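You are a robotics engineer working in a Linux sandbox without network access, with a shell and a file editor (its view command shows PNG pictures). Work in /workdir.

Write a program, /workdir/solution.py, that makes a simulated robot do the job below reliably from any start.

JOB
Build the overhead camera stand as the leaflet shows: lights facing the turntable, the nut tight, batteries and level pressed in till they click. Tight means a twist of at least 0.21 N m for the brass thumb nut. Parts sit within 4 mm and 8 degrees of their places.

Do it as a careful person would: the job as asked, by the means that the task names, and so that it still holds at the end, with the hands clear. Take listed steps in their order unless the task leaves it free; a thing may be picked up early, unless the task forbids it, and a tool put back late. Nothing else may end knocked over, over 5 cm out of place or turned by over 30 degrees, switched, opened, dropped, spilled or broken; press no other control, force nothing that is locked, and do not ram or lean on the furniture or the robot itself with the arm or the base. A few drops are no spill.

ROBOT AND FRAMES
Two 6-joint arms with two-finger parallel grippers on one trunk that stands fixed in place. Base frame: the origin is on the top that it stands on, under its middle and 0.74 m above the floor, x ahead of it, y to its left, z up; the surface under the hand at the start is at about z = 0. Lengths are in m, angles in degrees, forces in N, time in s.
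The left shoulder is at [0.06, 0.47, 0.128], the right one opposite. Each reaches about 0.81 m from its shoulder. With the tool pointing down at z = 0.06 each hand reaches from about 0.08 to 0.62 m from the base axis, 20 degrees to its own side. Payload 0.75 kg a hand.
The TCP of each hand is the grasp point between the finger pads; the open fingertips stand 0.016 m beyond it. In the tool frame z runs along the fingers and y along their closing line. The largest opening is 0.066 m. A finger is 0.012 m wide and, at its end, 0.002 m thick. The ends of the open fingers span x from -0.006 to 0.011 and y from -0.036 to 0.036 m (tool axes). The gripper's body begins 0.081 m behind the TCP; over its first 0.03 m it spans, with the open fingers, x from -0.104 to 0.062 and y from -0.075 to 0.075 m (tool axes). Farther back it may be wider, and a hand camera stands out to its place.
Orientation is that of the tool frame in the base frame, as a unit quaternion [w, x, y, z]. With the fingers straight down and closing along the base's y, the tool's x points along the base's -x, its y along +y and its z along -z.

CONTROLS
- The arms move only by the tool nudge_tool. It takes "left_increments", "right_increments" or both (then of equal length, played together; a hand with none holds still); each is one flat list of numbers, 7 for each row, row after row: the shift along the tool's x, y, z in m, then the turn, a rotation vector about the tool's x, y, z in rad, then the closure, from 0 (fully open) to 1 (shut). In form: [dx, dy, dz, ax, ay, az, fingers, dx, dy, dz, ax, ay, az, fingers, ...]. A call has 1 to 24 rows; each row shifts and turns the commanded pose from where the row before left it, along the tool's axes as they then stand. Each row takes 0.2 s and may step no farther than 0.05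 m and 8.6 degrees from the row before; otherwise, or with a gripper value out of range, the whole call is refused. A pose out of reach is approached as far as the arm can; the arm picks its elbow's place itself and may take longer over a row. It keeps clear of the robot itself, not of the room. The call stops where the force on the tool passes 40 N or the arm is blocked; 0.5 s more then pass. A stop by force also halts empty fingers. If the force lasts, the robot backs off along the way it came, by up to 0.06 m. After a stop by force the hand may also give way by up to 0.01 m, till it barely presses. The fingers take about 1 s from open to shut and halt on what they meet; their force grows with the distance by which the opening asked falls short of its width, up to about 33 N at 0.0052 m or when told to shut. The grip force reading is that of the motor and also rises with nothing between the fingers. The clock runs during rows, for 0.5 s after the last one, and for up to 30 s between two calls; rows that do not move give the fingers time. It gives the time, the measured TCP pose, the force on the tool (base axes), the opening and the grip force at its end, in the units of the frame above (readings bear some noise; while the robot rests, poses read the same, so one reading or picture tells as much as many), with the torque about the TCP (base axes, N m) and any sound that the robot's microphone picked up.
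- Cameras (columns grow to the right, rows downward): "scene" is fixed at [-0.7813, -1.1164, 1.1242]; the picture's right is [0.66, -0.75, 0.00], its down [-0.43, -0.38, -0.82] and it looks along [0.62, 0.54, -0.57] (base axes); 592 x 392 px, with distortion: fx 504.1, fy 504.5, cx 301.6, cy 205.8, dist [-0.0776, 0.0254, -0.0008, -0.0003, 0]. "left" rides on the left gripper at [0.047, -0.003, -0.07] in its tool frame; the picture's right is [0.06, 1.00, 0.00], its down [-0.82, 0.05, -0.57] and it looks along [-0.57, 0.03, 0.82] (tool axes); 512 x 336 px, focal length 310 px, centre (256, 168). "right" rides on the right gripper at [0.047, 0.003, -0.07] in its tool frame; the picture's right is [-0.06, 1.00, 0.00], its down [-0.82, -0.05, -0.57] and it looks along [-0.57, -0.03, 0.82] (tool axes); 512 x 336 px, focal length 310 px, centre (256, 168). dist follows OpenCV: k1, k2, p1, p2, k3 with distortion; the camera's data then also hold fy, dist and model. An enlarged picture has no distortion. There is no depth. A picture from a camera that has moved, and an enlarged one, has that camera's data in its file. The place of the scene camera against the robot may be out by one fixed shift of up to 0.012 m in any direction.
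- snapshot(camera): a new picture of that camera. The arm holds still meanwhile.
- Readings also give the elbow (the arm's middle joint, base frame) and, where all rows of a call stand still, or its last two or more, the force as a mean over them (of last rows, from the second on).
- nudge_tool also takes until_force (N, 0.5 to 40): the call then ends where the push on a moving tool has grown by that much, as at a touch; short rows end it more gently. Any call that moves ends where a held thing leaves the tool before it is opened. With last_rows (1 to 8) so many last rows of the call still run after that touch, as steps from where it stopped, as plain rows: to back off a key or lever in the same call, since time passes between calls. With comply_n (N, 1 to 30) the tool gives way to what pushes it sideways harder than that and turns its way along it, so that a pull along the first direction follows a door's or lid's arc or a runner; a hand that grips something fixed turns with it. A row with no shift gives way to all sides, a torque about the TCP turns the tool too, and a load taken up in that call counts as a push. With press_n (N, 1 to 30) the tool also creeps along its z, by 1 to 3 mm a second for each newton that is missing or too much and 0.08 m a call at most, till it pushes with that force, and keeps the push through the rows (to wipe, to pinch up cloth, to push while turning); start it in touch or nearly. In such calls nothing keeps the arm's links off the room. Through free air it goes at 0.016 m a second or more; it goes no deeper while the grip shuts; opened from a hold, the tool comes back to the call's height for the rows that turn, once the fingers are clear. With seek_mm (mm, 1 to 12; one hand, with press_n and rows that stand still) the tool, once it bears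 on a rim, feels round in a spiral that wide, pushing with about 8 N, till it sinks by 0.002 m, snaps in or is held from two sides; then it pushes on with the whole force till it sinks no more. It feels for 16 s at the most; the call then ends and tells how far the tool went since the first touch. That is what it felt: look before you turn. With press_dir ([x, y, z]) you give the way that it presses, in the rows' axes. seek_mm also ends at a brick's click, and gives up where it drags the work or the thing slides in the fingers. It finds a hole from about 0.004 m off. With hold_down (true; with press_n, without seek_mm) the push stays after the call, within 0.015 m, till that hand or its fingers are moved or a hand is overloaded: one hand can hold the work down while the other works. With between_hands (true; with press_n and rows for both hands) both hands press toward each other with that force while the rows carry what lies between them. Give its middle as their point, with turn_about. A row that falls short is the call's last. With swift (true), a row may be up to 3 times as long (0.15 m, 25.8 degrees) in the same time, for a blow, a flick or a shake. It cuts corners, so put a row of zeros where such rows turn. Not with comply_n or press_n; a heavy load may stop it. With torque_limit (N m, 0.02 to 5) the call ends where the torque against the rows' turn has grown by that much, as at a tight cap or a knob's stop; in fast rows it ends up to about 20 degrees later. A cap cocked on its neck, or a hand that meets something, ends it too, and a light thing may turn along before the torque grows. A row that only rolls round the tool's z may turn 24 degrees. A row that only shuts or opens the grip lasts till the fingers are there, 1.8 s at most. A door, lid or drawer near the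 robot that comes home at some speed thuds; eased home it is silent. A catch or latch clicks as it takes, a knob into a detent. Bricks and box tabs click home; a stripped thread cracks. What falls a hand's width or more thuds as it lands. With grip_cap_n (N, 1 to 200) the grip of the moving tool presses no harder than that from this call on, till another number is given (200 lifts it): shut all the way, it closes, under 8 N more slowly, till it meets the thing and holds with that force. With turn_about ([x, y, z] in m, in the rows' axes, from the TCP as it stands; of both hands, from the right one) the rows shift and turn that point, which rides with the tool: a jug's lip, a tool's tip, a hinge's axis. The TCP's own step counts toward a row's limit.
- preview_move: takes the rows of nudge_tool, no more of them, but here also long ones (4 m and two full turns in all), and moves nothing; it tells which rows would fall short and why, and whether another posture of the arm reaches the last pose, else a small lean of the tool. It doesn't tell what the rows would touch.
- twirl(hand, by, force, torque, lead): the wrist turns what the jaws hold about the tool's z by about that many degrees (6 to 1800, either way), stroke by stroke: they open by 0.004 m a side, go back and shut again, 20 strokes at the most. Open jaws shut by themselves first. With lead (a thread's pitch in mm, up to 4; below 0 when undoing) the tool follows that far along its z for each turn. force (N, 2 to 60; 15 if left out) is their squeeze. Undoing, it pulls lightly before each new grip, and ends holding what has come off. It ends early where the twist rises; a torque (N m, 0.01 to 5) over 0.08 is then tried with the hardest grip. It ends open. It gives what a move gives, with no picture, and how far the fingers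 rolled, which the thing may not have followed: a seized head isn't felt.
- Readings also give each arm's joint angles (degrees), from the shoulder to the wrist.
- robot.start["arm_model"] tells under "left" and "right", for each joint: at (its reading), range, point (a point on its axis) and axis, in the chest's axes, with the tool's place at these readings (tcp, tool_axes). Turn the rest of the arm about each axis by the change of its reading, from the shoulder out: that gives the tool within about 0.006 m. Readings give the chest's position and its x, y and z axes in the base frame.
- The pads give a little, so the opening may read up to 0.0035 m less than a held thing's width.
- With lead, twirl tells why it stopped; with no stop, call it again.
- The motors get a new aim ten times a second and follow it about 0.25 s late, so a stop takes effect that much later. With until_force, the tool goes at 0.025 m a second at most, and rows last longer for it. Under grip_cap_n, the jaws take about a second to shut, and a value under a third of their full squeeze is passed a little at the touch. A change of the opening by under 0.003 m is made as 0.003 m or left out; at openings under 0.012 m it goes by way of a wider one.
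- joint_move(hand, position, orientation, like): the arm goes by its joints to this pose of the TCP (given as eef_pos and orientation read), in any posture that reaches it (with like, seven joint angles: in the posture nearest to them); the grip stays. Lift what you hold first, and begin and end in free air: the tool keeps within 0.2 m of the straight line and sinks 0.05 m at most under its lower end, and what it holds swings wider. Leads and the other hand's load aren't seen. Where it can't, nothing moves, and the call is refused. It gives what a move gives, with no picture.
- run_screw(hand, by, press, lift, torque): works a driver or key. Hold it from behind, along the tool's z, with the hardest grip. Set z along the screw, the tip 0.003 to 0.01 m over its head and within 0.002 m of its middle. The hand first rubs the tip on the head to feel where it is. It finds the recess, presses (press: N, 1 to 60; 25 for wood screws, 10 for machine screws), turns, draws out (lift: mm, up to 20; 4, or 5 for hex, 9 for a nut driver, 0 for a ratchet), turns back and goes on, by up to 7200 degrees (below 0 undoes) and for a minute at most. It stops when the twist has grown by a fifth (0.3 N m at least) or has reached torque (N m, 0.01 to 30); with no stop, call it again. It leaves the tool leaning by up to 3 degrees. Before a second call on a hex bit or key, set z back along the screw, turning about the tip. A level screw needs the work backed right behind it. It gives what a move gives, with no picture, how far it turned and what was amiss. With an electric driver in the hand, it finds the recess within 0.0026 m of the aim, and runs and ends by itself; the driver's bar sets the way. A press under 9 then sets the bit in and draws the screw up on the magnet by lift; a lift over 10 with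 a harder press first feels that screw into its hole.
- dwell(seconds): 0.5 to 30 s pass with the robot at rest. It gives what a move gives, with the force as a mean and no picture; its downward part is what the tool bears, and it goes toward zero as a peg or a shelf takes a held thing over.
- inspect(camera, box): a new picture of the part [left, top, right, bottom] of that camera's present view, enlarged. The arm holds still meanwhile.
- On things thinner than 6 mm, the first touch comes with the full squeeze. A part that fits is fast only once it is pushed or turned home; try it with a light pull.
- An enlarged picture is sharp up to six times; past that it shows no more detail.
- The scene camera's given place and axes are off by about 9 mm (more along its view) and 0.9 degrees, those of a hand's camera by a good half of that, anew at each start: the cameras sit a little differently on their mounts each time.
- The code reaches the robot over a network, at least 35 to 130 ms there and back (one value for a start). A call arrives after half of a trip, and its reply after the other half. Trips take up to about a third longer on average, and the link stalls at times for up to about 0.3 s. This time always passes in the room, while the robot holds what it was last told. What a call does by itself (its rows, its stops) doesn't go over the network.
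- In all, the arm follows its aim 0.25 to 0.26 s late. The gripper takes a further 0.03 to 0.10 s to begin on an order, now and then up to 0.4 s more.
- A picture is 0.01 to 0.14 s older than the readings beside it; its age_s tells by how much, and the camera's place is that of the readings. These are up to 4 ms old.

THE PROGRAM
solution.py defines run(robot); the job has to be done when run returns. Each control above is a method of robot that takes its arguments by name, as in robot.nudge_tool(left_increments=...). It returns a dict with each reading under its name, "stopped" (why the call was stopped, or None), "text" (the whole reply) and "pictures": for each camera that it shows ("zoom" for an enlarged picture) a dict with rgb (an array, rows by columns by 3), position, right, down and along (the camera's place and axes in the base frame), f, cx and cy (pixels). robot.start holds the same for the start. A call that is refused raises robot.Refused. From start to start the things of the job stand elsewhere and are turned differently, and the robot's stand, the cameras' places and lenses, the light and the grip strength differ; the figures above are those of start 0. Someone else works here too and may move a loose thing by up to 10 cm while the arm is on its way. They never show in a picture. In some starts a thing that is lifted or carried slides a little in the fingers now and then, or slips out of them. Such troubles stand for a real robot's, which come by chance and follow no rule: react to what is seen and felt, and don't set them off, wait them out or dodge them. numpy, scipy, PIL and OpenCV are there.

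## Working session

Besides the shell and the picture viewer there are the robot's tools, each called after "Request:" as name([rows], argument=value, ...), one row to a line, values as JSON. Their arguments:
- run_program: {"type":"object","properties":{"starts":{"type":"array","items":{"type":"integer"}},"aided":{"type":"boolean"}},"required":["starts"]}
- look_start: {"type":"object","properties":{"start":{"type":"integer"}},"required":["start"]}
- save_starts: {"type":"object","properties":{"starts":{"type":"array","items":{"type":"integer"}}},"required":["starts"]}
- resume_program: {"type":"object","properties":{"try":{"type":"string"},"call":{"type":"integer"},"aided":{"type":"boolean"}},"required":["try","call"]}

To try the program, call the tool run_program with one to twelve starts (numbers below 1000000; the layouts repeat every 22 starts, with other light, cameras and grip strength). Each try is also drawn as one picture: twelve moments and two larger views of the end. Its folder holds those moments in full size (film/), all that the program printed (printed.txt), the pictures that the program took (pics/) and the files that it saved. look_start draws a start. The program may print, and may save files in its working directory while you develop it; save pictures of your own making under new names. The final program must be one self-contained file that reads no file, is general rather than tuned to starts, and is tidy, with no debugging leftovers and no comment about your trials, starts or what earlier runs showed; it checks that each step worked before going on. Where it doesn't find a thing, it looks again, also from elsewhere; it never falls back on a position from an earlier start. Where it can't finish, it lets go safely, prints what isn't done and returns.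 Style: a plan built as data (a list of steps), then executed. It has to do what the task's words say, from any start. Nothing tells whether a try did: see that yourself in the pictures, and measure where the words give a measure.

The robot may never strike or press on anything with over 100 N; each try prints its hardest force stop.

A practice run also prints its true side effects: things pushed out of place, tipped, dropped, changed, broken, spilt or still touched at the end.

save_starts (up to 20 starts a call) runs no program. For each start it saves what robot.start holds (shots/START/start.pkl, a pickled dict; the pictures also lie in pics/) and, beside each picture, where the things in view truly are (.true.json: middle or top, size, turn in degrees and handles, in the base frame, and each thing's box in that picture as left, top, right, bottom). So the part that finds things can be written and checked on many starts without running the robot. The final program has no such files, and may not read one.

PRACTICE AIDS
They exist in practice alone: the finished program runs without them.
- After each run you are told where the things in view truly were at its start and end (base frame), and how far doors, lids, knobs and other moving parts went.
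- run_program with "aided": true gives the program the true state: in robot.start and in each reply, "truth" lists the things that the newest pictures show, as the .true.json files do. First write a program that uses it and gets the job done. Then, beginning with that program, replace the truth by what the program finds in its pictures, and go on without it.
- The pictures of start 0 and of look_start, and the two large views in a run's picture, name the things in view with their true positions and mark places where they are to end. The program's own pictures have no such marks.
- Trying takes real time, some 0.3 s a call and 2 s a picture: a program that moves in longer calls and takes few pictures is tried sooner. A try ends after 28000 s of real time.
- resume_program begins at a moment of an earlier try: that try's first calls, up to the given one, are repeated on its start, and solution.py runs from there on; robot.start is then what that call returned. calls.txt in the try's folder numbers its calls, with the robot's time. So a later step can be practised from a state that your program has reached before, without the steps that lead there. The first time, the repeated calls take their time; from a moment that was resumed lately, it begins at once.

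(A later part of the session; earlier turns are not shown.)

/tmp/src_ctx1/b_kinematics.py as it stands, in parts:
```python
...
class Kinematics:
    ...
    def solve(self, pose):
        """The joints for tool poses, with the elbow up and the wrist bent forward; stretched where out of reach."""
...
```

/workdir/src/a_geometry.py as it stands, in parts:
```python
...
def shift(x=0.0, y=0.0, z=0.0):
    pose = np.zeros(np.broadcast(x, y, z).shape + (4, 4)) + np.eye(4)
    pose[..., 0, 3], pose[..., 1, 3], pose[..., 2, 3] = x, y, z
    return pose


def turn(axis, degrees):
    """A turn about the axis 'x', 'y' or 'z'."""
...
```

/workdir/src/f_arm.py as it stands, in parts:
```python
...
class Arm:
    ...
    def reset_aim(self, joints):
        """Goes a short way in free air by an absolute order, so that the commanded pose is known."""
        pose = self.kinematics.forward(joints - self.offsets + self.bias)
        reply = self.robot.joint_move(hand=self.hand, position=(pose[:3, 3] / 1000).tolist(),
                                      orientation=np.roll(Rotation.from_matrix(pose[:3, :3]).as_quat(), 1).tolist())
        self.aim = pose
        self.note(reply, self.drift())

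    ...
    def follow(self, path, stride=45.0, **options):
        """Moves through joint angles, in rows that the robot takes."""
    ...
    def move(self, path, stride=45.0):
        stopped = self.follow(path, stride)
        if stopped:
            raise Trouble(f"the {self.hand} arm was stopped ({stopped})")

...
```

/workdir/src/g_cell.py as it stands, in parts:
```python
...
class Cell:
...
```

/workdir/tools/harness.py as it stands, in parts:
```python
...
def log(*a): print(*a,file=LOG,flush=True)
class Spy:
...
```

```bash
cd /workdir; cat src/f_arm.py src/g_cell.py src/i_calibration.py
```

```text
# ---------------------------------------------------------------- one arm with its hand and camera

HAND_DOUBT = spread((2, 2, 2, 0.4, 0.4, 0.4))
PARKED = np.array([0.0, -30, 100, 0, 80, 0])


class Trouble(Exception):
    """Something went wrong that another try may mend."""


class Arm:
    """Knows where its hand truly is: the motors' angles plus fixed offsets, corrected locally by pictures."""

    def __init__(self, robot, hand):
        self.robot, self.hand = robot, hand
        self.kinematics = Kinematics(robot.start, hand)
        self.aim = pose_from_reading(robot.start, hand)
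        self.mount = inverse(self.aim) @ told_camera(robot.start["pictures"][hand])
        self.whole = Picture(robot.start["pictures"][hand], None)
        self.offsets, self.bias = np.zeros(6), np.zeros(6)
        self.closure, self.held, self.heard = 0.0, None, ""
        self.note(robot.start, np.eye(4))

    def note(self, reply, drift):
        self.motors = self.kinematics.solve(pose_from_reading(reply, self.hand))
        self.gap = reply[self.hand + "_finger_gap"] * 1000
        self.frame = Frame(drift @ self.kinematics.forward(self.joints()), HAND_DOUBT)
        if self.held:
            self.held.parent = self.frame

    def joints(self):
        return self.motors + self.offsets

    def drift(self):
        return self.frame.pose @ inverse(self.kinematics.forward(self.joints()))

    def joints_for(self, pose):
        return self.kinematics.solve(inverse(self.drift()) @ pose)

    def leeway(self, joints):
        return np.minimum(self.kinematics.leeway(joints), self.kinematics.leeway(joints - self.offsets))

    def bodies(self):
        """(shape, frame) for each link."""
        chain = self.kinematics.chain(self.joints())
        return [(FINGERS[side], Frame(shift(y=side * self.gap / 2), parent=self.frame)) for side in FINGERS] + [
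            (HAND, self.frame), (LOWER_ARM, Frame(chain[2])), (TOP_ARM, Frame(chain[1]))]

    def reset_aim(self, joints):
        """Goes a short way in free air by an absolute order, so that the commanded pose is known."""
        pose = self.kinematics.forward(joints - self.offsets + self.bias)
        reply = self.robot.joint_move(hand=self.hand, position=(pose[:3, 3] / 1000).tolist(),
                                      orientation=np.roll(Rotation.from_matrix(pose[:3, :3]).as_quat(), 1).tolist())
        self.aim = pose
        self.note(reply, self.drift())

    def send(self, poses, **options):
        """Commands these poses, one to a row. Tells why it was stopped, if it was."""
        drift = self.drift()
        for first in range(0, len(poses), 24):
            aims = np.concatenate([[self.aim], poses[first:first + 24]])
            steps = step_of(inverse(aims[:-1]) @ aims[1:]) * np.repeat([0.001, DEG], 3)
            rows = np.c_[steps.round(7), np.full(len(steps), self.closure)]
            reply = self.robot.nudge_tool(**{self.hand + "_increments": rows.ravel().tolist()}, **options)
            self.aim, self.heard = aims[-1], self.heard + reply["text"]
            self.note(reply, drift)
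            if reply["stopped"] or options:
                self.aim = pose_from_reading(reply, self.hand)
                return reply["stopped"]
        return None

    def follow(self, path, stride=45.0, **options):
        """Moves through joint angles, in rows that the robot takes."""
        path = [self.kinematics.solve(self.aim), *(np.array(path) - self.offsets + self.bias)]
        poses = []
        for here, there in zip(path, path[1:]):
            rows = 1
            while True:
                stretch = self.kinematics.forward(np.linspace(here, there, rows + 1))
                distance, angle = gap_between(stretch[:-1], stretch[1:])
                if distance.max() < stride and angle.max() < 8.3 and np.abs(there - here).max() < 12 * rows:
                    break
                rows += 1
            poses += list(stretch[1:])
        return self.send(poses, **options)

    def move(self, path, stride=45.0):
        stopped = self.follow(path, stride)
        if stopped:
            raise Trouble(f"the {self.hand} arm was stopped ({stopped})")

    def line_to(self, pose, stride):
        """Joint angles along the straight line from where the hand is."""
        step = step_of(inverse(self.frame.pose) @ pose)
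        rows = int(max(np.linalg.norm(step[:3]) / stride, np.linalg.norm(step[3:]) / 4)) + 1
        path = self.joints_for(self.frame.pose @ motion(np.linspace(0, 1, rows + 1)[1:, None] * step))
        if self.leeway(path).min() < min(-2, self.leeway(self.joints())) or np.abs(path[-1] - self.joints()).max() > 90:
            raise Trouble(f"the {self.hand} arm can't reach there")
        return path

    def glide(self, pose, stride=10.0):
        self.move(self.line_to(pose, stride))

    def settle(self, pose, away, tip, tolerance, tries=5):
        """Brings the point tip of the hand to its place at pose, coming from the direction away.

        The joints stick, so each try runs up from the same side and corrects the aim by what the last one missed.
        """
        goal = self.joints_for(pose)
        for distance in (15, 22, 30, 40):
            run_up = self.joints_for(shift(*distance * away) @ pose) - goal
            run_up = np.where(run_up < 0, -1, 1) * np.maximum(np.abs(run_up), 1.5)
            ends = carry(self.kinematics.forward(np.array([goal, goal + run_up])), tip)
            if (ends[1] - ends[0]) @ away > 12:
                break
        for attempt in range(tries):
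            self.move([goal + share * run_up for share in (1, 1, 0.5, 0.2, 0.05, 0)])
            miss = carry(self.frame.pose, tip) - carry(pose, tip)
            along = miss @ away
            if np.linalg.norm(miss - 0.6 * along * away) < tolerance and gap_between(self.frame.pose, pose)[1] < 0.7:
                return
            self.bias = self.bias + (0.6 if attempt else 1) * np.clip(goal - self.joints(), -2, 2)

    def set_jaws(self, gap):
        self.closure = float(np.clip(1 - gap / WIDEST, 0, 1))
        self.send([self.aim])
# ---------------------------------------------------------------- the work place: what stands where, ways and views

MARGIN = 22.0
JOINT_WEIGHTS = np.array([1, 1, 1, 0.7, 0.7, 0.5])
LOOSE = (2.5, 2.5, 0.3, 0.3, 0.3, 2.0)
SEATED = (0.4, 0.4, 0.6, 0.8, 0.8, 1.2)
IN_HAND = (2.5, 0.4, 2.5, 1.0, 4.0, 1.0)


class Thing(Frame):
    """Something on the table, in a hand or on another thing; built tells that it is in its final place."""

    def __init__(self, kind, pose, doubt=None, parent=None):
        super().__init__(pose, doubt, parent)
        self.kind, self.shape, self.name, self.built = kind, kind.shape, kind.name, False

    def middle(self):
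        return carry(self.world(), self.shape.middle)

    def turn_over(self, twin):
        """Describes the same thing by one of its twin poses."""
        back = adjoint(inverse(twin))
        self.anchor(self.pose @ twin, back @ self.doubt @ back.T, self.parent)

    def lie_at(self, pose, doubt=LOOSE):
        """Puts it on the table, doubted along the table's axes."""
        self.anchor(pose, spread(doubt, inverse(pose) @ shift(*carry(pose, self.shape.middle))))


class Cell:
    def __init__(self, robot):
        self.robot = robot
        self.arms = [Arm(robot, "left"), Arm(robot, "right")]
        self.things, self.base, self.shunned = [], None, []
        self.feet = {arm: (FOOT, shift(*arm.kinematics.shoulder[:2])) for arm in self.arms}
        self.fixtures = [(Shape(box(4000, 4000, (-100, 0)), spacing=500), np.eye(4)), (MAST, np.eye(4))]
        self.table = (0, 600, -600, 600)

    def other(self, arm):
        return self.arms[1 - self.arms.index(arm)]

    def holder(self, thing):
        return next((arm for arm in self.arms if arm.held is thing), None)

    def obstacles(self, arm, without=(), alone=False):
        """(shape, pose) for all that an arm has to keep clear of; alone leaves out the other arm."""
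        other = self.other(arm)
        found = self.fixtures + [self.feet[other]]
        found += [(thing.shape, thing.world()) for thing in self.things if thing is not arm.held and thing not in without]
        return found + ([] if alone else [(shape, frame.world()) for shape, frame in other.bodies()])

    def room(self, arm, joints, gap, obstacles, load=None, enough=MARGIN):
        """The clearance in each of the postures; load is a held thing."""
        chain = arm.kinematics.chain(joints)
        hand = [(cloud, chain[-1]) for cloud in HAND_CLOUDS]
        hand += [(cloud, chain[-1] @ shift(y=side * gap / 2)) for side in FINGERS for cloud in FINGER_CLOUDS[side]]
        hand += [(load.kind.cloud, chain[-1] @ load.pose)] if load else []
        links = [(cloud, chain[2]) for cloud in LOWER_ARM_CLOUDS] + [(cloud, chain[1]) for cloud in TOP_ARM_CLOUDS]
        room = room_between(hand + links, obstacles, np.full(len(joints), float(enough)))
        return room_between(hand, [self.feet[arm], (TOP_ARM, chain[1])], room)

    def way(self, arm, goal):
        """The corners of a free way through joint space, or None."""
        start, obstacles, rng = arm.joints(), self.obstacles(arm), np.random.default_rng(0)
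        ends = np.array([start, goal])
        poses = arm.kinematics.forward(ends)
        nodes = [ends, np.c_[ends[:, :1], np.tile(PARKED[1:5], (2, 1)), ends[:, 5:]]]
        nodes += [arm.kinematics.solve(shift(z=up) @ poses @ shift(z=-back))
                  for up, back in ((30, 0), (0, 40), (70, 0), (40, 60), (130, 0), (100, 100), (200, 40))]
        nodes = np.concatenate(nodes)
        mixed = np.einsum("nk,nkj->nj", rng.dirichlet([1, 1, 1], 90), nodes[rng.integers(len(nodes), size=(90, 3))])
        nodes = np.concatenate([nodes, mixed + rng.normal(0, 12, mixed.shape) - [0, 8, 0, 0, 0, 0]])
        room = self.room(arm, nodes, arm.gap, obstacles, arm.held)
        nodes = nodes[(np.arange(len(nodes)) < 2) | (arm.leeway(nodes) > 0) & (room > min(room[:2].min(), 12))]
        length = np.linalg.norm((nodes[:, None] - nodes) * JOINT_WEIGHTS, axis=-1) + 8
        free = set()
        for _ in range(150):
            total, before = dijkstra(length, indices=0, return_predecessors=True)
            if not np.isfinite(total[1]):
                return None
            route = [1]
            while route[0]:
                route.insert(0, before[route[0]])
            for a, b in zip(route, route[1:]):
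                if (a, b) not in free:
                    line = np.linspace(nodes[a], nodes[b], int(length[a, b] / 2))
                    from_ends = np.linalg.norm((line[:, None] - ends) * JOINT_WEIGHTS, axis=-1)
                    need = np.minimum(room[:2] + 1.2 * from_ends, MARGIN).min(1) - 2
                    if np.any(self.room(arm, line, arm.gap, obstacles, arm.held) < need):
                        length[a, b] = length[b, a] = np.inf
                        break
                    free.add((a, b))
            else:
                return nodes[route[1:]]
        return None

    def travel(self, arm, goal):
        """Takes an arm to a posture, first sending the other one home if it is in the way."""
        other = self.other(arm)
        links = [(shape, frame.world()) for shape, frame in other.bodies()]
        crowded = self.room(arm, goal[None], WIDEST, links, arm.held, 60)[0] < 60
        way = None if crowded and not other.held else self.way(arm, goal)
        if way is None and not other.held and np.abs(other.joints() - PARKED).max() > 5:
            self.travel_alone(other, PARKED)
        self.travel_alone(arm, goal, way)

    def travel_alone(self, arm, goal, way=None):
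        way = self.way(arm, goal) if way is None else way
        if way is None:
            raise Trouble(f"no free way for the {arm.hand} arm")
        arm.frame.pose = arm.kinematics.forward(arm.joints())
        arm.move(way)

    def shoot(self, arm, target=None, field=None):
        """A picture from a hand; with a target, enlarged to show about field across."""
        eye = Frame(arm.mount, parent=arm.frame)
        bodies = arm.bodies()[:2] + self.other(arm).bodies()
        whole, size = arm.whole, arm.whole.size
        if target is not None:
            ahead = carry(inverse(eye.world()), target)
            half = size / 2 * np.clip(field * whole.f / max(ahead[2], 1) / size[0], 1 / 6, 1)
            if half[0] < 0.4 * size[0]:
                middle = np.clip(whole.project(ahead), half, size - half)
                window = np.round(np.r_[middle - half, middle + half]).astype(int).tolist()
                return Picture(self.robot.inspect(camera=arm.hand, box=window)["pictures"]["zoom"], eye, bodies)
        return Picture(self.robot.snapshot(camera=arm.hand)["pictures"][arm.hand], eye, bodies)

    def sightings(self, pictures, wanted):
        """All that the pictures may show; the wanted things, and fingers that hold one of them, are fitted."""
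        hands = [thing.parent for thing in wanted if self.holder(thing)]
        found = [Sighting(picture, shape, frame, frame.parent in hands)
                 for picture in pictures for shape, frame in picture.bodies]
        found += [Sighting(picture, shape, Frame(pose), False)
                  for picture in pictures for shape, pose in self.fixtures[1:]]
        return found + [Sighting(picture, thing.shape, thing, thing in wanted)
                        for picture in pictures for thing in self.things]

    def see(self, pictures, wanted, fresh=1):
        """Fits things and hands to pictures, of which the last fresh ones are new."""
        sightings = self.sightings(pictures, wanted)
        held = [thing for thing in wanted if self.holder(thing)]
        for picture in pictures[-fresh:]:
            mine = [s for s in sightings if s.picture is picture]
            steady = self.sightings([picture], [thing for thing in wanted if thing not in held])
            search(picture.eye.parent, steady if len(held) < len(wanted) else mine)
        for thing in held:
            search(thing, sightings)
        refine(sightings)
        return sightings

    def near(self, point, distance):
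        return [thing for thing in self.things
                if thing.shape.box_distance(carry(inverse(thing.world()), point)) < distance]

    def viewpoint(self, arms, points, before=(), heights=(25, 40, 55), distances=(190, 260, 350)):
        """An arm and a posture from which it sees most of the points, from elsewhere than the pictures before."""
        target = points.mean(0)
        around, height, distance = grid(np.arange(0, 360, 15), heights, distances).T
        eyes = shift(*target) @ turn("z", around) @ turn("y", -90 - height) @ shift(z=-distance)
        aslant = np.ones(len(eyes))
        for picture in before:
            aslant *= np.linalg.norm(np.cross(eyes[:, :3, 2], unit(target - picture.eye.world()[:3, 3])), axis=1)
        best = (-np.inf, None, None)
        for arm in arms:
            cameras = eyes[:, None] @ turn("z", np.arange(0, 360, 30)) @ turn("x", -14)
            joints = arm.kinematics.solve(cameras @ inverse(arm.mount))
            effort = np.linalg.norm((joints - arm.joints()) * JOINT_WEIGHTS, axis=-1)
            effort[arm.leeway(joints) < 5] = np.inf
            tries = np.argsort(effort, 1)[:, :3]
            eye, roll = np.repeat(np.arange(len(eyes)), 3), tries.ravel()
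            eye, roll = (index[np.isfinite(effort[eye, roll])] for index in (eye, roll))
            obstacles = self.obstacles(arm)
            roomy = self.room(arm, joints[eye, roll], WIDEST, obstacles, enough=35) > 34
            eye, roll = eye[roomy], roll[roomy]
            if not len(eye):
                continue
            rays = eyes[eye, None, :3, 3] - points
            starts = points + 2.5 * unit(rays)
            hidden = np.zeros(len(eye) * len(points), bool)
            for shape, pose in obstacles[1:]:
                back = inverse(pose)
                hidden |= shape.blocks(carry(back, starts.reshape(-1, 3)), rays.reshape(-1, 3) @ back[:3, :3].T)
            shown = 1 - hidden.reshape(len(eye), -1).mean(1)
            worth = shown / max(shown.max(), 0.01) * aslant[eye] - effort[eye, roll] / 900 - distance[eye] / 2500
            pick = np.argmax(worth)
            best = max(best, (worth[pick], arm, joints[eye[pick], roll[pick]]), key=lambda choice: choice[0])
        if best[1] is None:
            raise Trouble("no place to look from")
        return best[1:]

    def observe(self, arms, points, before=(), field=150, **limits):
        """A picture of the points from a fresh viewpoint."""
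        arm, joints = self.viewpoint(arms, points, before, **limits)
        if arm.gap < WIDEST - 3:
            arm.set_jaws(WIDEST)
        self.travel_alone(arm, joints)
        return self.shoot(arm, points.mean(0), field)
# ---------------------------------------------------------------- calibration of the arms on the stand's base


def fit_mount(arm, pictures):
    """Finds where the camera sits on the hand from the outlines of the open fingers."""
    mount, sightings = Frame(arm.mount, spread((6, 6, 9, 0.7, 0.7, 0.7))), []
    for picture in map(copy, pictures):
        picture.eye = mount
        sightings += [Sighting(picture, shape, Frame(frame.pose)) for shape, frame in picture.bodies[:2]]
    search(mount, sightings, 700)
    refine(sightings)
    arm.mount = mount.pose
    return mount.cov


def calibration_postures(arm, target, count=7):
    """High postures that look at the target and differ as much as they can."""
    around, height, distance, roll = np.random.default_rng(0).uniform([0, 43, 330, 0], [360, 88, 560, 360], (4000, 4)).T
    hands = (shift(*target) @ turn("z", around) @ turn("y", -90 - height) @ shift(z=-distance)
             @ turn("z", roll) @ turn("x", -12) @ inverse(arm.mount))
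    joints, points = arm.kinematics.solve(hands), carry(hands, np.vstack([LOWEST_POINTS, PAD]))
    joints = joints[(arm.leeway(joints) > 10) & (np.abs(joints[:, 3]) < 60) & (points[..., 2].min(1) > 320)
                    & (points[..., 0].min(1) > 80) & (points[..., 0].max(1) < 540)]
    scaled = joints * [1, 1, 1, 0.7, 1, 0.25]
    chosen = [np.argmin(np.linalg.norm((joints - arm.joints()) * JOINT_WEIGHTS, axis=1))]
    while len(chosen) < count:
        chosen.append(np.argmax(np.linalg.norm(scaled[:, None] - scaled[chosen], axis=-1).min(1)))
    return sorted(joints[chosen], key=lambda posture: abs(posture[5] - arm.joints()[5]))


def calibrate(cell, mount_doubts):
    """Finds the joints' offsets, the cameras' mounts and the base's pose that explain views of the base best."""
    base, first_pose, mounts = cell.base, cell.base.pose, [arm.mount for arm in cell.arms]
    mount_weights = [np.linalg.inv(np.linalg.cholesky(cov + spread([0.3] * 3 + [0.2] * 3))) for cov in mount_doubts]
    values, fixes = np.zeros(28), []

    def unpack(values):
        x, y, z, yaw = values[24:]
        return values[:12].reshape(2, 6), values[12:24].reshape(2, 6), first_pose @ shift(x, y, z) @ turn("z", yaw)

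    def misfit(values):
        offsets, slips, pose = unpack(values)
        errors = [offsets.ravel() / 2.5, values[24:] / [40, 40, 1, 5], *map(np.dot, mount_weights, slips)]
        for k, motors, eye, weight in fixes:
            modelled = cell.arms[k].kinematics.forward(motors + offsets[k]) @ mounts[k] @ motion(slips[k])
            errors.append(weight @ step_of(inverse(pose @ eye) @ modelled))
        return np.concatenate(errors)

    for k, arm in enumerate(cell.arms):
        found = 0
        for posture in calibration_postures(arm, base.middle()):
            cell.travel(arm, posture)
            picture = cell.shoot(arm, base.middle(), 430 if found else 560)
            picture.eye.anchor(picture.eye.world(), spread(np.repeat([12, 2.5], 3) / (1 + 0.6 * min(found, 2))))
            picture.bodies = [(shape, Frame(inverse(arm.mount) @ frame.pose, parent=picture.eye))
                              for shape, frame in picture.bodies[:2]]
            sightings = cell.sightings([picture], [base])
            base.anchor(base.pose)
            search(picture.eye, sightings, 900)
            refine(sightings)
            if support_of(base, sightings)[0] > 0.6:
                found += 1
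                weight = np.linalg.inv(np.linalg.cholesky(picture.eye.cov + spread([0.4] * 3 + [0.07] * 3)))
                fixes.append((k, arm.motors, inverse(base.pose) @ picture.eye.pose, weight))
                values = least_squares(misfit, values, loss="soft_l1").x
                offsets, slips, base.pose = unpack(values)
                for each, offset, mount, slip in zip(cell.arms, offsets, mounts, slips):
                    each.offsets, each.mount = offset, mount @ motion(slip)
                    each.frame.anchor(each.kinematics.forward(each.joints()), HAND_DOUBT)
        if found < 3:
            raise Trouble(f"the {arm.hand} camera doesn't make out the base")
        cell.travel(arm, PARKED)
    base.lie_at(base.pose, (1, 1, 0.2, 0.05, 0.05, 0.3))
```

```bash
cd /workdir; cat src/h_route.py src/j_skills.py src/k_plan.py; cat solution.py
```

```text
# ---------------------------------------------------------------- choosing hands, grips and ways to pass a thing on

STAND_OFF, LIFT = 50.0, 45.0
RELAY_COST, HANDOVER_COST = 4.0, 5.0
LOWEST_POINTS = np.vstack([solid.high for solid in HAND.solids] + [solid.low for solid in HAND.solids])
AIR_PLACES = shift(x=[250, 200, 300], z=[260, 340, 340])
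AIR_TURNS = np.array([np.eye(4), *turn("x", [-45, 45]), *turn("y", [-45, 45])])
Move = namedtuple("Move", "arm grip width to pose")


def opening(width):
    return np.minimum(width + 13, WIDEST)


def reach_cost(arm, hands, lift):
    """How awkward each hand pose is, with its way in along the fingers and its way up."""
    cost = np.full(hands.shape[:-2], np.inf)
    fine = (hands[..., 2, 2] < 0.15) & ((hands[..., 2, :3] @ LOWEST_POINTS.T).min(-1) + hands[..., 2, 3] > 8)
    hands = hands[fine]
    joints = arm.kinematics.solve(np.array([hands, hands @ shift(z=-STAND_OFF), shift(z=lift) @ hands]))
    leeway = np.where(np.ptp(joints, axis=0).max(-1) < 60, arm.leeway(joints).min(0), 0)
    awkward = ((180 - lean(hands)) / 45) ** 2 + (joints[0, :, 3] / 70) ** 2 + 5 / np.maximum(leeway, 1)
    cost[fine] = np.where(leeway > 3, awkward, np.inf)
    return cost


class Stations:
    """Poses of a thing, with the cost of holding it there for each pose, arm, twin and grip."""

    def __init__(self, route, poses, lift):
        self.route, self.poses, self.lift, self.checked = route, poses, lift, set()
        self.cost = np.array([[reach_cost(arm, self.hands(index), lift) for arm in route.cell.arms]
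                              for index in range(len(poses))], np.float32).reshape(-1, 2, *route.holds.shape[:2])

    def hands(self, index):
        return self.poses[index] @ self.route.holds

    def check(self, index, with_other_arm=False):
        """Adds what is in the way at one station to its costs. Tells whether that was new."""
        if index in self.checked:
            return False
        self.checked.add(index)
        cell, thing = self.route.cell, self.route.thing
        for arm, cost in zip(cell.arms, self.cost[index]):
            obstacles = cell.obstacles(arm, [thing], alone=not with_other_arm)
            itself = [(thing.shape, self.poses[index])]
            for up, back, width, there in ((0, 0, 0, itself), (0, STAND_OFF / 2, 0, itself), (0, STAND_OFF, WIDEST, []),
                                           (self.lift / 2, 0, 0, []), (self.lift, 0, 0, [])):
                fine = np.nonzero(np.isfinite(cost))
                hands = shift(z=up) @ self.hands(index)[fine] @ shift(z=-back)
                gaps = opening(np.maximum(thing.kind.widths[fine[1]], width))
                room = cell.room(arm, arm.kinematics.solve(hands), gaps, obstacles + there, enough=12)
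                cost[fine] += np.where(room > 1, 0.6 * (1 - room / 12) ** 2, np.inf)
            for pose in cell.shunned:
                fine = np.nonzero(np.isfinite(cost))
                cost[fine] += 2 * (np.abs(self.hands(index)[fine] - pose) @ [1, 1, 1, 0.02] < 0.4).all(-1)
        return True


class Route:
    """The cheapest chain of grips that takes a thing to a pose, if need be by the table or from hand to hand."""

    def __init__(self, cell, thing, goal, lift, keep_grip):
        self.cell, self.thing, kind = cell, thing, thing.kind
        self.grips, self.holder, self.keep_grip = kind.grips.copy(), cell.holder(thing), keep_grip
        if keep_grip:
            distance, angle = gap_between(kind.twins[:, None] @ self.grips, inverse(thing.pose))
            twin, self.present = np.unravel_index(np.argmin(distance + angle), distance.shape)
            thing.turn_over(kind.twins[twin])
            self.grips[self.present] = inverse(thing.pose)
        self.holds = kind.twins[:, None] @ self.grips
        self.seat = Stations(self, goal[None], lift)
        self.seat.check(0)
        self.table = self.air = self.clash = None

    def first_costs(self):
        """The cost of starting with each arm, twin and grip."""
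        cost = np.full(self.seat.cost.shape[1:], np.inf)
        if self.keep_grip:
            cost[self.cell.arms.index(self.holder), 0, self.present] = 0
            return cost
        start = Stations(self, self.thing.world()[None], 0 if self.holder else LIFT)
        if self.holder:
            start.cost[0, self.cell.arms.index(self.holder)] = np.inf
        start.check(0, with_other_arm=bool(self.holder))
        return start.cost[0] + self.thing.kind.grip_costs

    def table_poses(self):
        """Ways to set the thing down on free spots, spread over the part of the table that the arms share best."""
        cell, kind, (x0, x1, y0, y1) = self.cell, self.thing.kind, self.cell.table
        spots = grid(np.arange(x0 + 60, x1 - 60, 30), np.arange(max(y0 + 60, -480), min(y1 - 60, 480), 30))
        turns = np.array([turn("z", yaw) @ rest for rest in kind.rests for yaw in range(0, 360, 45)]).reshape(-1, 4, 4)
        poses = shift(*spots.T)[:, None] @ turns
        obstacles = cell.obstacles(cell.arms[0], [self.thing], alone=True)[1:] + [cell.feet[cell.arms[0]]]
        room = room_between([(kind.cloud, poses.reshape(-1, 4, 4))], obstacles, np.full(poses.size // 16, 35.0))
        room = room.reshape(poses.shape[:2])
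        farthest = np.max([np.linalg.norm(spots - arm.kinematics.shoulder[:2], axis=1) for arm in cell.arms], 0)
        chosen = []
        for index in np.argsort(farthest - 4 * room.max(1, initial=0)):
            if np.any(room[index] > 14) and np.all(np.linalg.norm(spots[chosen] - spots[index], axis=1) > 70):
                chosen.append(index)
        return poses[chosen[:14]][room[chosen[:14]] > 14]

    def add_relays(self):
        self.table = Stations(self, self.table_poses(), LIFT)
        poses = AIR_PLACES[:, None, None] @ turn("z", np.arange(0, 360, 45))[:, None] @ AIR_TURNS
        self.air = Stations(self, poses.reshape(-1, 4, 4) @ shift(*-self.thing.shape.middle), 0)
        distance = np.linalg.norm(carry(self.grips, PAD)[:, None, None] - carry(self.holds, PAD), axis=-1)
        apart = np.einsum("gi,thi->gth", self.grips[:, :3, 2], self.holds[..., :3, 2]) < 0.4
        self.clash = np.where(apart & (distance > 20), 0, np.inf).astype(np.float32)
        self.cleared = set()

    def check_clash(self, grip):
        """Rules out the second hand's grips that would meet the first hand. Tells whether that was new."""
        if grip in self.cleared:
            return False
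        self.cleared.add(grip)
        fine, widths = np.nonzero(np.isfinite(self.clash[grip])), self.thing.kind.widths
        second = [(cloud, self.holds[fine]) for cloud in HAND_CLOUDS] + [
            (cloud, self.holds[fine] @ shift(y=side * opening(widths[fine[1]]) / 2))
            for side in FINGERS for cloud in FINGER_CLOUDS[side]]
        first = [(HAND, self.grips[grip])] + [
            (FINGERS[side], self.grips[grip] @ shift(y=side * widths[grip] / 2)) for side in FINGERS]
        room = room_between(second, first, np.full(len(fine[0]), 16.0))
        self.clash[grip][fine] = np.where(room > 7, 1 - room / 16, np.inf)
        return True

    def taking(self, stations, rest):
        return stations.cost + (rest + self.thing.kind.grip_costs).astype(np.float32)[:, None]

    def onward(self, rest):
        """Given the cost still to come for each arm and grip: that of going by each table and air station first."""
        by_table = self.table.cost.min(2) + self.taking(self.table, rest).min((1, 2, 3), keepdims=True)[:, 0] + RELAY_COST
        by_air = self.air.cost[:, :, 0] + HANDOVER_COST
        for giver in (0, 1):
            taking = self.taking(self.air, rest)[:, 1 - giver].reshape(len(by_air), -1)
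            best = np.argsort(taking, 1)[:, :60]
            both = self.clash.reshape(len(self.grips), -1)[:, best] + np.take_along_axis(taking, best, 1)
            by_air[:, giver] += both.min(2).T
        return {"table": (self.table, by_table), "air": (self.air, by_air)}

    def chain(self, first):
        """The cheapest moves by the costs known so far, each as (arm, twin, grip, to, stations, index)."""
        levels = [{"seat": (self.seat, self.seat.cost.min(2))}]
        rests = [self.seat.cost[0].min(1)]
        for _ in range(2 if self.table else 0):
            levels.append({**levels[0], **self.onward(rests[-1])})
            rests.append(np.concatenate([cost for _, cost in levels[-1].values()]).min(0))
        total, moves = first + rests.pop()[:, None], []
        if np.isinf(total).all():
            raise Trouble(f"no way to take the {self.thing.name} to its place")
        while True:
            (arm, twin, grip), ways = np.unravel_index(np.argmin(total), total.shape), levels.pop()
            to = min(ways, key=lambda name: ways[name][1][:, arm, grip].min(initial=np.inf))
            stations, index = ways[to][0], np.argmin(ways[to][1][:, arm, grip])
            moves.append((arm, twin, grip, to, stations, index))
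            if to == "seat":
                return moves
            total = self.taking(stations, rests.pop())[index]
            if to == "air":
                total[arm], total[1 - arm] = np.inf, total[1 - arm] + self.clash[grip]

    def best(self):
        """The next move: which arm holds the thing how, and where it takes it."""
        first, direct = self.first_costs(), self.seat.cost[0].min(1)[:, None]
        if not (first + direct).min() < first.min() + direct.min() + RELAY_COST:
            self.add_relays()
        moves = self.chain(first)
        while any([stations.check(index) | (to == "air" and self.check_clash(grip))
                   for _, _, grip, to, stations, index in moves]):
            moves = self.chain(first)
        (arm, twin, grip, to, stations, index), kind = moves[0], self.thing.kind
        pose = stations.poses[index] @ kind.twins[0 if to == "air" else np.argmin(stations.cost[index, arm, :, grip])]
        return Move(self.cell.arms[arm], self.holds[twin, grip], kind.widths[grip], to, pose)
# ---------------------------------------------------------------- skills


class Missing(Trouble):
    """A thing isn't where it was thought to be."""

    def __init__(self, thing):
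        super().__init__(f"the {thing.name} is not where it was")
        self.thing = thing


def confirm(cell, pictures, things, point, fresh=1):
    """Fits the things, with what they stand on and what is near the point; they have to be there."""
    wanted = {frame for thing in things + cell.near(point, 60) for frame in thing.lineage() if isinstance(frame, Thing)}
    sightings = cell.see(pictures, wanted, fresh)
    for thing in things:
        support, seen = support_of(thing, sightings)
        if support < 0.4 and seen > 60:
            raise Missing(thing)
    for thing in wanted:
        if not thing.built:
            thing.expected = thing.pose
    return sightings


def take(cell, move, thing):
    """Grips a thing and lifts it, or takes it over from the other hand."""
    arm, grip, giver = move.arm, move.grip, cell.holder(thing)
    if arm.gap < WIDEST - 3:
        arm.set_jaws(WIDEST)
    cell.travel(arm, arm.kinematics.solve(thing.world() @ grip @ shift(z=-STAND_OFF)))
    confirm(cell, [cell.shoot(arm, thing.middle(), 2.6 * thing.shape.reach + 60)], [thing], thing.middle())
    arm.set_jaws(opening(move.width))
    points = carry(inverse(grip), thing.shape.edges.point)
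    entry = min(19 - points[np.abs(points[:, 0] - PAD[0]) < 22, 2].min(), 40)
    pose = thing.world() @ grip
    arm.settle(pose @ shift(z=-entry), -pose[:3, 2], PAD, 1.2)
    confirm(cell, [cell.shoot(arm)], [thing], thing.middle())
    arm.glide(thing.world() @ grip, 6)
    grip = grip @ motion(step_of(inverse(thing.world() @ grip) @ arm.frame.pose) * [1, 0, 1, 0, 1, 0])
    arm.set_jaws(0)
    if not move.width - 4.5 < arm.gap < move.width + 2 or arm.gap < 0.5:
        let_go(arm, opening(move.width))
        raise Trouble(f"the fingers didn't close on the {thing.name}")
    if giver:
        let_go(giver, giver.gap + 14)
    arm.held, thing.built = thing, False
    thing.anchor(inverse(grip), spread(IN_HAND, grip @ shift(*PAD)), arm.frame)
    if not giver:
        arm.glide(shift(z=LIFT) @ arm.frame.pose, 8)


def let_go(arm, gap):
    """Opens the fingers and draws them back."""
    arm.held = None
    arm.set_jaws(gap)
    arm.glide(arm.frame.pose @ shift(z=-STAND_OFF), 8)


def mating_points(thing, seat, mouth):
    """Points on the thing's lower end and on the rim that it goes into."""
    radius = np.linalg.norm(thing.shape.corners[:, :2], axis=1).max() + 8
    own = thing.shape.edges.point
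    own = own[(own[:, 2] < 25) & (np.linalg.norm(own[:, :2], axis=1) < 45)]
    rim = carry(inverse(seat.pose), seat.parent.shape.edges.point)
    rim = rim[(np.linalg.norm(rim[:, :2], axis=1) < radius) & (rim[:, 2] > mouth - 15)]
    return np.vstack([carry(frame.world(), points[np.linspace(0, len(points) - 1, 24).astype(int)])
                      for frame, points in ((thing, own), (seat, rim))])


def line_up(cell, arm, seat, mouth):
    """Brings the held thing just over the mouth of its seat, as both cameras see it."""
    thing, observer = arm.held, cell.other(arm)

    def over(height):
        return shift(z=height) @ seat.world() @ inverse(thing.pose)

    cell.travel(arm, arm.kinematics.solve(over(mouth + 30)))
    arm.glide(over(mouth + 15), 6)
    points, pictures = mating_points(thing, seat, mouth), []
    field = 2.2 * thing.shape.reach + 70
    for _ in range(2):
        pictures.append(cell.observe([observer], points, pictures, field))
    pictures.append(cell.shoot(arm))
    confirm(cell, pictures, [thing, seat.parent], points.mean(0), 3)
    for _ in range(3):
        arm.settle(over(mouth + 2.5), UP, thing.pose[:3, 3], 0.45)
        points = mating_points(thing, seat, mouth)
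        confirm(cell, [cell.shoot(observer, points.mean(0), field), cell.shoot(arm)], [thing, seat.parent], points.mean(0), 2)
        miss = (inverse(seat.world()) @ thing.world())[:3, 3]
        if np.linalg.norm(miss[:2]) < 0.7:
            break
    return over
# ---------------------------------------------------------------- the plan

Step = namedtuple("Step", "title kind on seat mouth finish", defaults=[None])
PLAN = [
    Step("turntable", TURNTABLE, "base", shift(*PIN, 11), 8),
    Step("white card", WHITE_CARD, "base", shift(-72, 52.5, 11) @ turn("z", 35), 14),
    Step("black card", BLACK_CARD, "base", shift(72, 52.5, 11) @ turn("z", -35), 14),
    Step("left post", POST, "base", shift(-125, -27.5, 11), 25),
    Step("right post", POST, "base", shift(125, -27.5, 11), 25),
    Step("left light", LIGHT, "left post", shift(z=64) @ turn("z", -90), 16),
    Step("right light", LIGHT, "right post", shift(z=64) @ turn("z", 90), 16),
    Step("left diffuser", DIFFUSER, "left light", shift(0, 16.9, 5.2), 45),
    Step("right diffuser", DIFFUSER, "right light", shift(0, 16.9, 5.2), 45),
    Step("left battery", BATTERY, "left light", shift(0, -22.5, 5), 31, "click"),
    Step("right battery", BATTERY, "right light", shift(0, -22.5, 5), 31, "click"),
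    Step("column", COLUMN, "base", shift(0, 77.5, 11), 50),
    Step("arm", BRACKET, "column", shift(z=161.5) @ turn("z", 180), 26),
    Step("nut", NUT, "arm", shift(z=12), 14, "tighten"),
    Step("camera", CAMERA, "arm", shift(0, 105, -10), 28),
    Step("level", LEVEL, "arm", shift(0, 50, 12), 5, "click"),
]
import sys; sys.path.insert(0,'/workdir/tools')
from harness import *
def run(robot):
    spy=Spy(robot); cell=Cell(spy); arm=cell.arms[1]; R=[]
    arm.follow([arm.kinematics.solve(shift(z=80)@arm.aim)]); arm.reset_aim(PARKED)
    T=shift(330,-80,230)@turn('z',40)@DOWN@turn('y',-15); q=arm.kinematics.solve(T); arm.move([q+[0,-3,0,0,0,0]]); arm.reset_aim(q)
    def go(tag,path):
        arm.send(arm.kinematics.forward(np.array(path))); r=spy.last
        R.append((tag,np.array(path)-q,arm.motors-q,r['t'],r['right_wrist_force'],r['right_torque'],r['right_joint angles']))
    log(q)
    for j in range(5):
        e=np.eye(6)[j]
        for v in np.r_[np.arange(0,1.25,.1),np.arange(1.1,-1.25,-.1),np.arange(-1.1,.05,.1)]: go(f'ramp{j}',[q+v*e])
    rng=np.random.default_rng(0); b=np.array([-1,-1,-1,-1,1,1.])
    for name,prof in dict(a=[1,1,0],b=[1,1,.5,0],c=[1,1,.5,.2,.05,0],d=[1,1,.8,.6,.4,.2,0],e=[2.5,2.5,1.5,.5,0],f=[.5,.5,0]).items():
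        for i in range(10):
            o=rng.uniform(-.3,.3,6); go('prof'+name,[q+o+1.5*b*f for f in prof])
        for i in range(3): go('rest'+name,[q+o]*4)
    pickle.dump((q,R),open('ident.pkl','wb'))
```

```bash
cd /workdir; cat tools/core.py tools/harness.py tools/truthcell.py; cat runs/009_start11/solution.py
```

```text
"""dev: load src modules (a..upto) into one namespace"""
import glob, os, pickle, sys, json
import numpy as np, cv2
from PIL import Image
np.set_printoptions(precision=2,suppress=True,linewidth=200)
for _f in sorted(glob.glob('/workdir/src/[a-z]_*.py')):
    exec(compile(open(_f).read(),_f,'exec'),globals())
def overlay(pic, sightings, scale=2, gamma=0.6, crop=None):
    im=(255*(pic.rgb/255.)**gamma).astype(np.uint8)
    im=cv2.resize(im,None,fx=scale,fy=scale,interpolation=cv2.INTER_CUBIC)
    cols=[(255,0,0),(0,255,0),(0,120,255),(255,255,0),(255,0,255),(0,255,255)]
    k=0
    for s in sightings:
        if s.picture is not pic or not s.fitted: continue
        t=s.find_trace(sightings)
        for u,v in t.pixel:
            x,y=int((u+.5)*scale),int((v+.5)*scale)
            im[y:y+1,x:x+1]=cols[k%6]
            if scale>=2: im[y:y+2,x:x+2]=cols[k%6]
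        k+=1
    return im
def sheet(ims,out,cols=3,labels=None,scale=1.0):
    h=max(i.shape[0] for i in ims); w=max(i.shape[1] for i in ims)
    M=np.zeros((h*((len(ims)+cols-1)//cols),w*cols,3),np.uint8)
    for k,i in enumerate(ims):
        i=np.ascontiguousarray(i).copy()
        if labels: cv2.putText(i,str(labels[k]),(4,16),cv2.FONT_HERSHEY_SIMPLEX,0.5,(255,255,0),1,cv2.LINE_AA)
        M[(k//cols)*h:(k//cols)*h+i.shape[0],(k%cols)*w:(k%cols)*w+i.shape[1]]=i
    if scale!=1: M=cv2.resize(M,None,fx=scale,fy=scale,interpolation=cv2.INTER_AREA)
    Image.fromarray(M).save(out if '/' in out else '/workdir/pics/'+out)
"""dev harness: logging robot, picture sheets, checkpoints"""
import sys,time,os; sys.path.insert(0,'/workdir/tools')
import core
from truthcell import *
LOG=open('log.txt','w')
def log(*a): print(*a,file=LOG,flush=True)
class Spy:
    def __init__(s,robot,calls=0): s.robot=robot; s.start=robot.start; s.n=calls; s.last=robot.start; s.truths=[robot.start.get('truth') or []]; s.t=robot.start['t']
    def __getattr__(s,name):
        f=getattr(s.robot,name)
        if not callable(f) or name=='Refused': return f
        def call(**k):
            r=f(**k); s.n+=1
            if r.get('truth'): s.truths.append(r['truth'])
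            if 't' in r and 'left_eef_pos' in r:
                s.last=r; s.t=r['t']
                extra=[l for l in r['text'].split('\n') if not any(l.startswith(p) for p in('t:','left_','right_','chest'))]
                if r['stopped'] or any(w in r['text'] for w in('sound','short','heard','commanded')): log('   !',s.n,name,r['stopped'],'|'.join(extra)[:400])
            return r
        return call
_see=core.Cell.see; COUNT=[0]; SAVE=[True]
def see(self,pictures,wanted,fresh=1):
    t=time.time(); before={th:th.pose.copy() for th in wanted}; S=_see(self,pictures,wanted,fresh); COUNT[0]+=1
    txt=' '.join('%s %.2f/%d d%s'%(th.name.split()[-1],*support_of(th,S),np.round(step_of(inverse(before[th])@th.pose),1).tolist()) for th in wanted if support_of(th,S)[1]>30)
    log('   see',COUNT[0],'%.1fs'%(time.time()-t),txt,'eyes',[np.round(step_of(inverse(p.eye.parent.expected)@p.eye.parent.pose),1).tolist() for p in pictures])
    if SAVE[0]: sheet([(255*(p.rgb/255.)**.6).astype(np.uint8) for p in pictures]+[overlay(p,S,1) for p in pictures],f'./see{COUNT[0]:03d}.jpg',len(pictures))
    return S
core.Cell.see=see
_settle=core.Arm.settle
def settle(self,pose,away,tip,tolerance,**k):
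    n=self.robot.n; r=_settle(self,pose,away,tip,tolerance,**k)
    log('   settle',self.hand,self.robot.n-n,'calls miss',carry(self.frame.pose,tip)-carry(pose,tip),'ang %.2f'%gap_between(self.frame.pose,pose)[1],'bias',self.bias); return r
core.Arm.settle=settle
class P(pickle.Pickler):
    def persistent_id(s,o):
        if isinstance(o,Spy): return 'robot'
        if isinstance(o,Kind): return 'K'+o.name
        if isinstance(o,Shape):
            for k in KINDS.values():
                if k.shape is o: return 'S'+k.name
def checkpoint(spy,name,state):
    with open(f'cp_{name}.pkl','wb') as f: P(f).dump(state)
    log('== checkpoint',name,'call',spy.n,'t',spy.t)
def restore(spy,path):
    class U(pickle.Unpickler):
        def persistent_load(s,i): return spy if i=='robot' else KINDS[i[1:]] if i[0]=='K' else KINDS[i[1:]].shape
    return U(open(path,'rb')).load()
def truth_start(spy):
    cell=Cell(spy)
    for arm in cell.arms:
        arm.follow([arm.kinematics.solve(shift(z=max(330-arm.aim[2,3],20))@arm.aim@turn('y',10))]); arm.reset_aim(PARKED)
    covs=[]
    for arm in cell.arms:
        pics=[]
        for w in (15,50,85,110):
            arm.move([[w,-38,100,0,72,168]]); pics.append(cell.shoot(arm))
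        covs.append(fit_mount(arm,pics[:3])); arm.move([[15,-38,100,0,72,168],PARKED])
    T=merge(spy.truths); log(len(T),[t['name'] for t in T])
    fill(cell,T); keep=cell.things; cell.things=[cell.base]
    cell.fixtures.append((Shape(box(600,2000,(0,270),at=(560,0)),spacing=500),np.eye(4))); 
    fx=cell.sightings
    def sg(p,w): return [s for s in fx(p,w) if s.shape is not cell.fixtures[-1][0]]
    cell.sightings=sg; B=cell.base.pose.copy(); calibrate(cell,covs); del cell.sightings; cell.fixtures.pop()
    log('cal',[a.offsets for a in cell.arms],step_of(inverse(B)@cell.base.pose)); cell.things=keep
    x0=max(carry(t.world(),t.shape.corners)[:,0].max() for t in cell.things if abs(t.middle()[1])<250)+15
    cell.fixtures+=[(Shape(taper((x0,x0+200,-350,350,0),(x0+150,x0+200,-350,350,270)),spacing=100),np.eye(4)),(Shape(box(2000,100,(0,900),at=(0,740)),box(2000,100,(0,900),at=(0,-760)),spacing=500),np.eye(4))]
    cell.table=(-50,x0,-600,600)
    return cell
"""dev: build a Cell from truth lists"""
import sys; sys.path.insert(0,'/workdir/tools')
from core import *
KINDS={k.name:k for k in list(globals().values()) if isinstance(k,Kind)}
class FakeRobot:
    def __init__(s,start): s.start=start
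def merge(lists):
    T=[]
    for L in lists:
        for t in L:
            if not any(u['name']==t['name'] and np.linalg.norm(np.subtract(u['centre'],t['centre']))<.01 for u in T): T.append(t)
    return T
def saved_truth(k): return merge([json.load(open(f))['things'] for f in glob.glob(f'/workdir/shots/{k}/pics/*.true.json')])
def truth_pose(t):
    kind=KINDS[t['name']]; c=np.array(t['centre'])*1000; R=turn('z',t['yaw']+(180 if kind in(LIGHT,BRACKET) else 0))
    if kind is BATTERY and t['tilt']>45: R=R@LYING
    m=kind.shape.middle.copy()
    if kind is BASE: m[2]=30.5
    return shift(*c)@R@shift(*-m)
def fill(cell,T):
    by=lambda n:[t for t in T if t['name']==n]
    def add(kind,pose,parent=None):
        th=Thing(kind,pose)
        if parent: th.anchor(pose,spread((1,1,.3,1.5,1.5,2)),parent)
        else: th.lie_at(pose)
        cell.things.append(th); return th
    for t in T:
        k=KINDS.get(t['name'])
        if k in(BASE,TURNTABLE,LIGHT,BATTERY,BRACKET,NUT,CAMERA,LEVEL):
            P=truth_pose(t); P[2,3]=k.resting(np.block([[P[:3,:3],np.zeros((3,1))],[np.zeros(3),1]]))[2,3] if k is not BASE else 0
            th=add(k,P)
            if k is BASE: cell.base=th
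    p=[np.array(t['centre'][:2])*1000 for t in by('light post')]; d=p[1]-p[0]
    block=add(BLOCK,shift(*(p[0]+p[1])/2)@turn('z',np.degrees(np.arctan2(d[1],d[0]))))
    for k,x in((POST,-55),(COLUMN,0),(POST,55)): add(k,shift(x,0,6),block)
    b=by('black bounce card')[0]; c=np.array(b['centre'][:2])*1000; d=c-np.array(by('daylight diffuser')[0]['centre'][:2])*1000
    R=turn('z',b['yaw']); R=R if R[:2,1]@d>0 else R@turn('z',180)
    rack=add(RACK,shift(*c)@R@shift(y=-66))
    for k,y in((DIFFUSER,-66),(DIFFUSER,-22),(WHITE_CARD,22),(BLACK_CARD,66)): add(k,shift(0,y,6),rack)
import sys; sys.path.insert(0,'/workdir/tools')
from harness import *
def state(arm,seat,tag):
    r=arm.robot.last; rel=step_of(inverse(seat.world())@arm.held.world())
    log('   ',tag,'rel',rel,'F',r[arm.hand+'_wrist_force'],'gap %.1f'%arm.gap)
def run(robot):
    spy=Spy(robot); cell=truth_start(spy); done={'base':cell.base}
    checkpoint(spy,'cal',(cell,done))
    for step in PLAN[:5]:
        log('##',step.title,spy.t)
        goal=done[step.on].world()@step.seat
        th=min([t for t in cell.things if t.kind is step.kind and not t.built],key=lambda t:np.linalg.norm(t.middle()-goal[:3,3]))
        while True:
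            m=Route(cell,th,goal,step.mouth+30,False).best(); take(cell,m,th); log('  took',m.arm.hand,m.arm.gap,'tilt',180-lean(m.arm.frame.pose))
            m=Route(cell,th,goal,step.mouth+30,True).best(); arm=m.arm; log('  to',m.to)
            if m.to=='seat': break
            cell.travel(arm,arm.kinematics.solve(m.pose@inverse(th.pose)))
        seat=Frame(inverse(done[step.on].world())@m.pose,parent=done[step.on])
        over=line_up(cell,arm,seat,step.mouth); state(arm,seat,'lined')
        h=step.mouth+2.5
        while h>-4:
            h=max(h-5,-4); arm.move(arm.line_to(over(h),2.5)[-2:]); state(arm,seat,'cmd %.1f'%h)
            if (inverse(seat.world())@th.world())[2,3]-h>8: break
        confirm(cell,[cell.shoot(cell.other(arm),th.middle(),2.2*th.shape.reach+70),cell.shoot(arm)],[],th.middle(),2); state(arm,seat,'seen')
        th.anchor(step.seat,spread(SEATED),done[step.on]); th.built=True; done[step.title]=th
        let_go(arm,arm.gap+12)
        confirm(cell,[cell.shoot(cell.other(arm),th.middle(),2.2*th.shape.reach+70),cell.shoot(arm)],[],th.middle(),2)
        checkpoint(spy,step.title.replace(' ','_'),(cell,done))
```

```bash
cd /workdir; cat > solution.py <<'EOF'
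import sys; sys.path.insert(0,'/workdir/tools')
from harness import *
def run(robot):
    spy=Spy(robot); cell=Cell(spy); arm=cell.arms[1]; R=[]
    arm.follow([arm.kinematics.solve(shift(z=80)@arm.aim)]); arm.reset_aim(PARKED)
    T=shift(330,-80,230)@turn('z',40)@DOWN@turn('y',-15); q=arm.kinematics.solve(T); arm.move([q+[0,-3,0,0,0,0]]); arm.reset_aim(q)
    def go(tag,path):
        arm.follow(path); r=spy.last
        R.append((tag,np.array(path)-q,arm.motors-q,r['t'],r['right_wrist_force'],r['right_torque'],r['right_joint angles']))
        pickle.dump((q,R),open('ident.pkl','wb'))
    log(q)
    for j in range(6):
        e=np.eye(6)[j]
        for v in np.r_[np.arange(0,1.25,.1),np.arange(1.1,-1.25,-.1),np.arange(-1.1,.05,.1)]: go(f'ramp{j}',[q+v*e])
    rng=np.random.default_rng(0); b=np.array([-1,-1,-1,-1,1,1.])
    for name,prof in dict(a=[1,1,0],b=[1,1,.5,0],c=[1,1,.5,.2,.05,0],d=[1,1,.8,.6,.4,.2,0],e=[2,2,1.2,.5,0],f=[.5,.5,0]).items():
        for i in range(10):
            o=rng.uniform(-.3,.3,6); go('prof'+name,[q+o+1.5*b*f for f in prof])
        for i in range(3): go('rest'+name,[q+o]*4)
    # dither profiles: decaying oscillation round the goal
    for name,prof in dict(g=[1,-.8,.6,-.45,.3,-.2,.1,0],h=[1,1,-.7,-.7,.5,.5,-.35,-.35,.2,.2,0],i=[.7,-.7,.7,-.7,.6,-.6,.5,-.5,.4,-.4,.3,-.3,.2,-.2,.1,-.1,0]).items():
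        for i in range(8):
            o=rng.uniform(-.3,.3,6); go('prof'+name,[q+o+1.2*b*f for f in prof])
EOF
```

```text
(no output)
```

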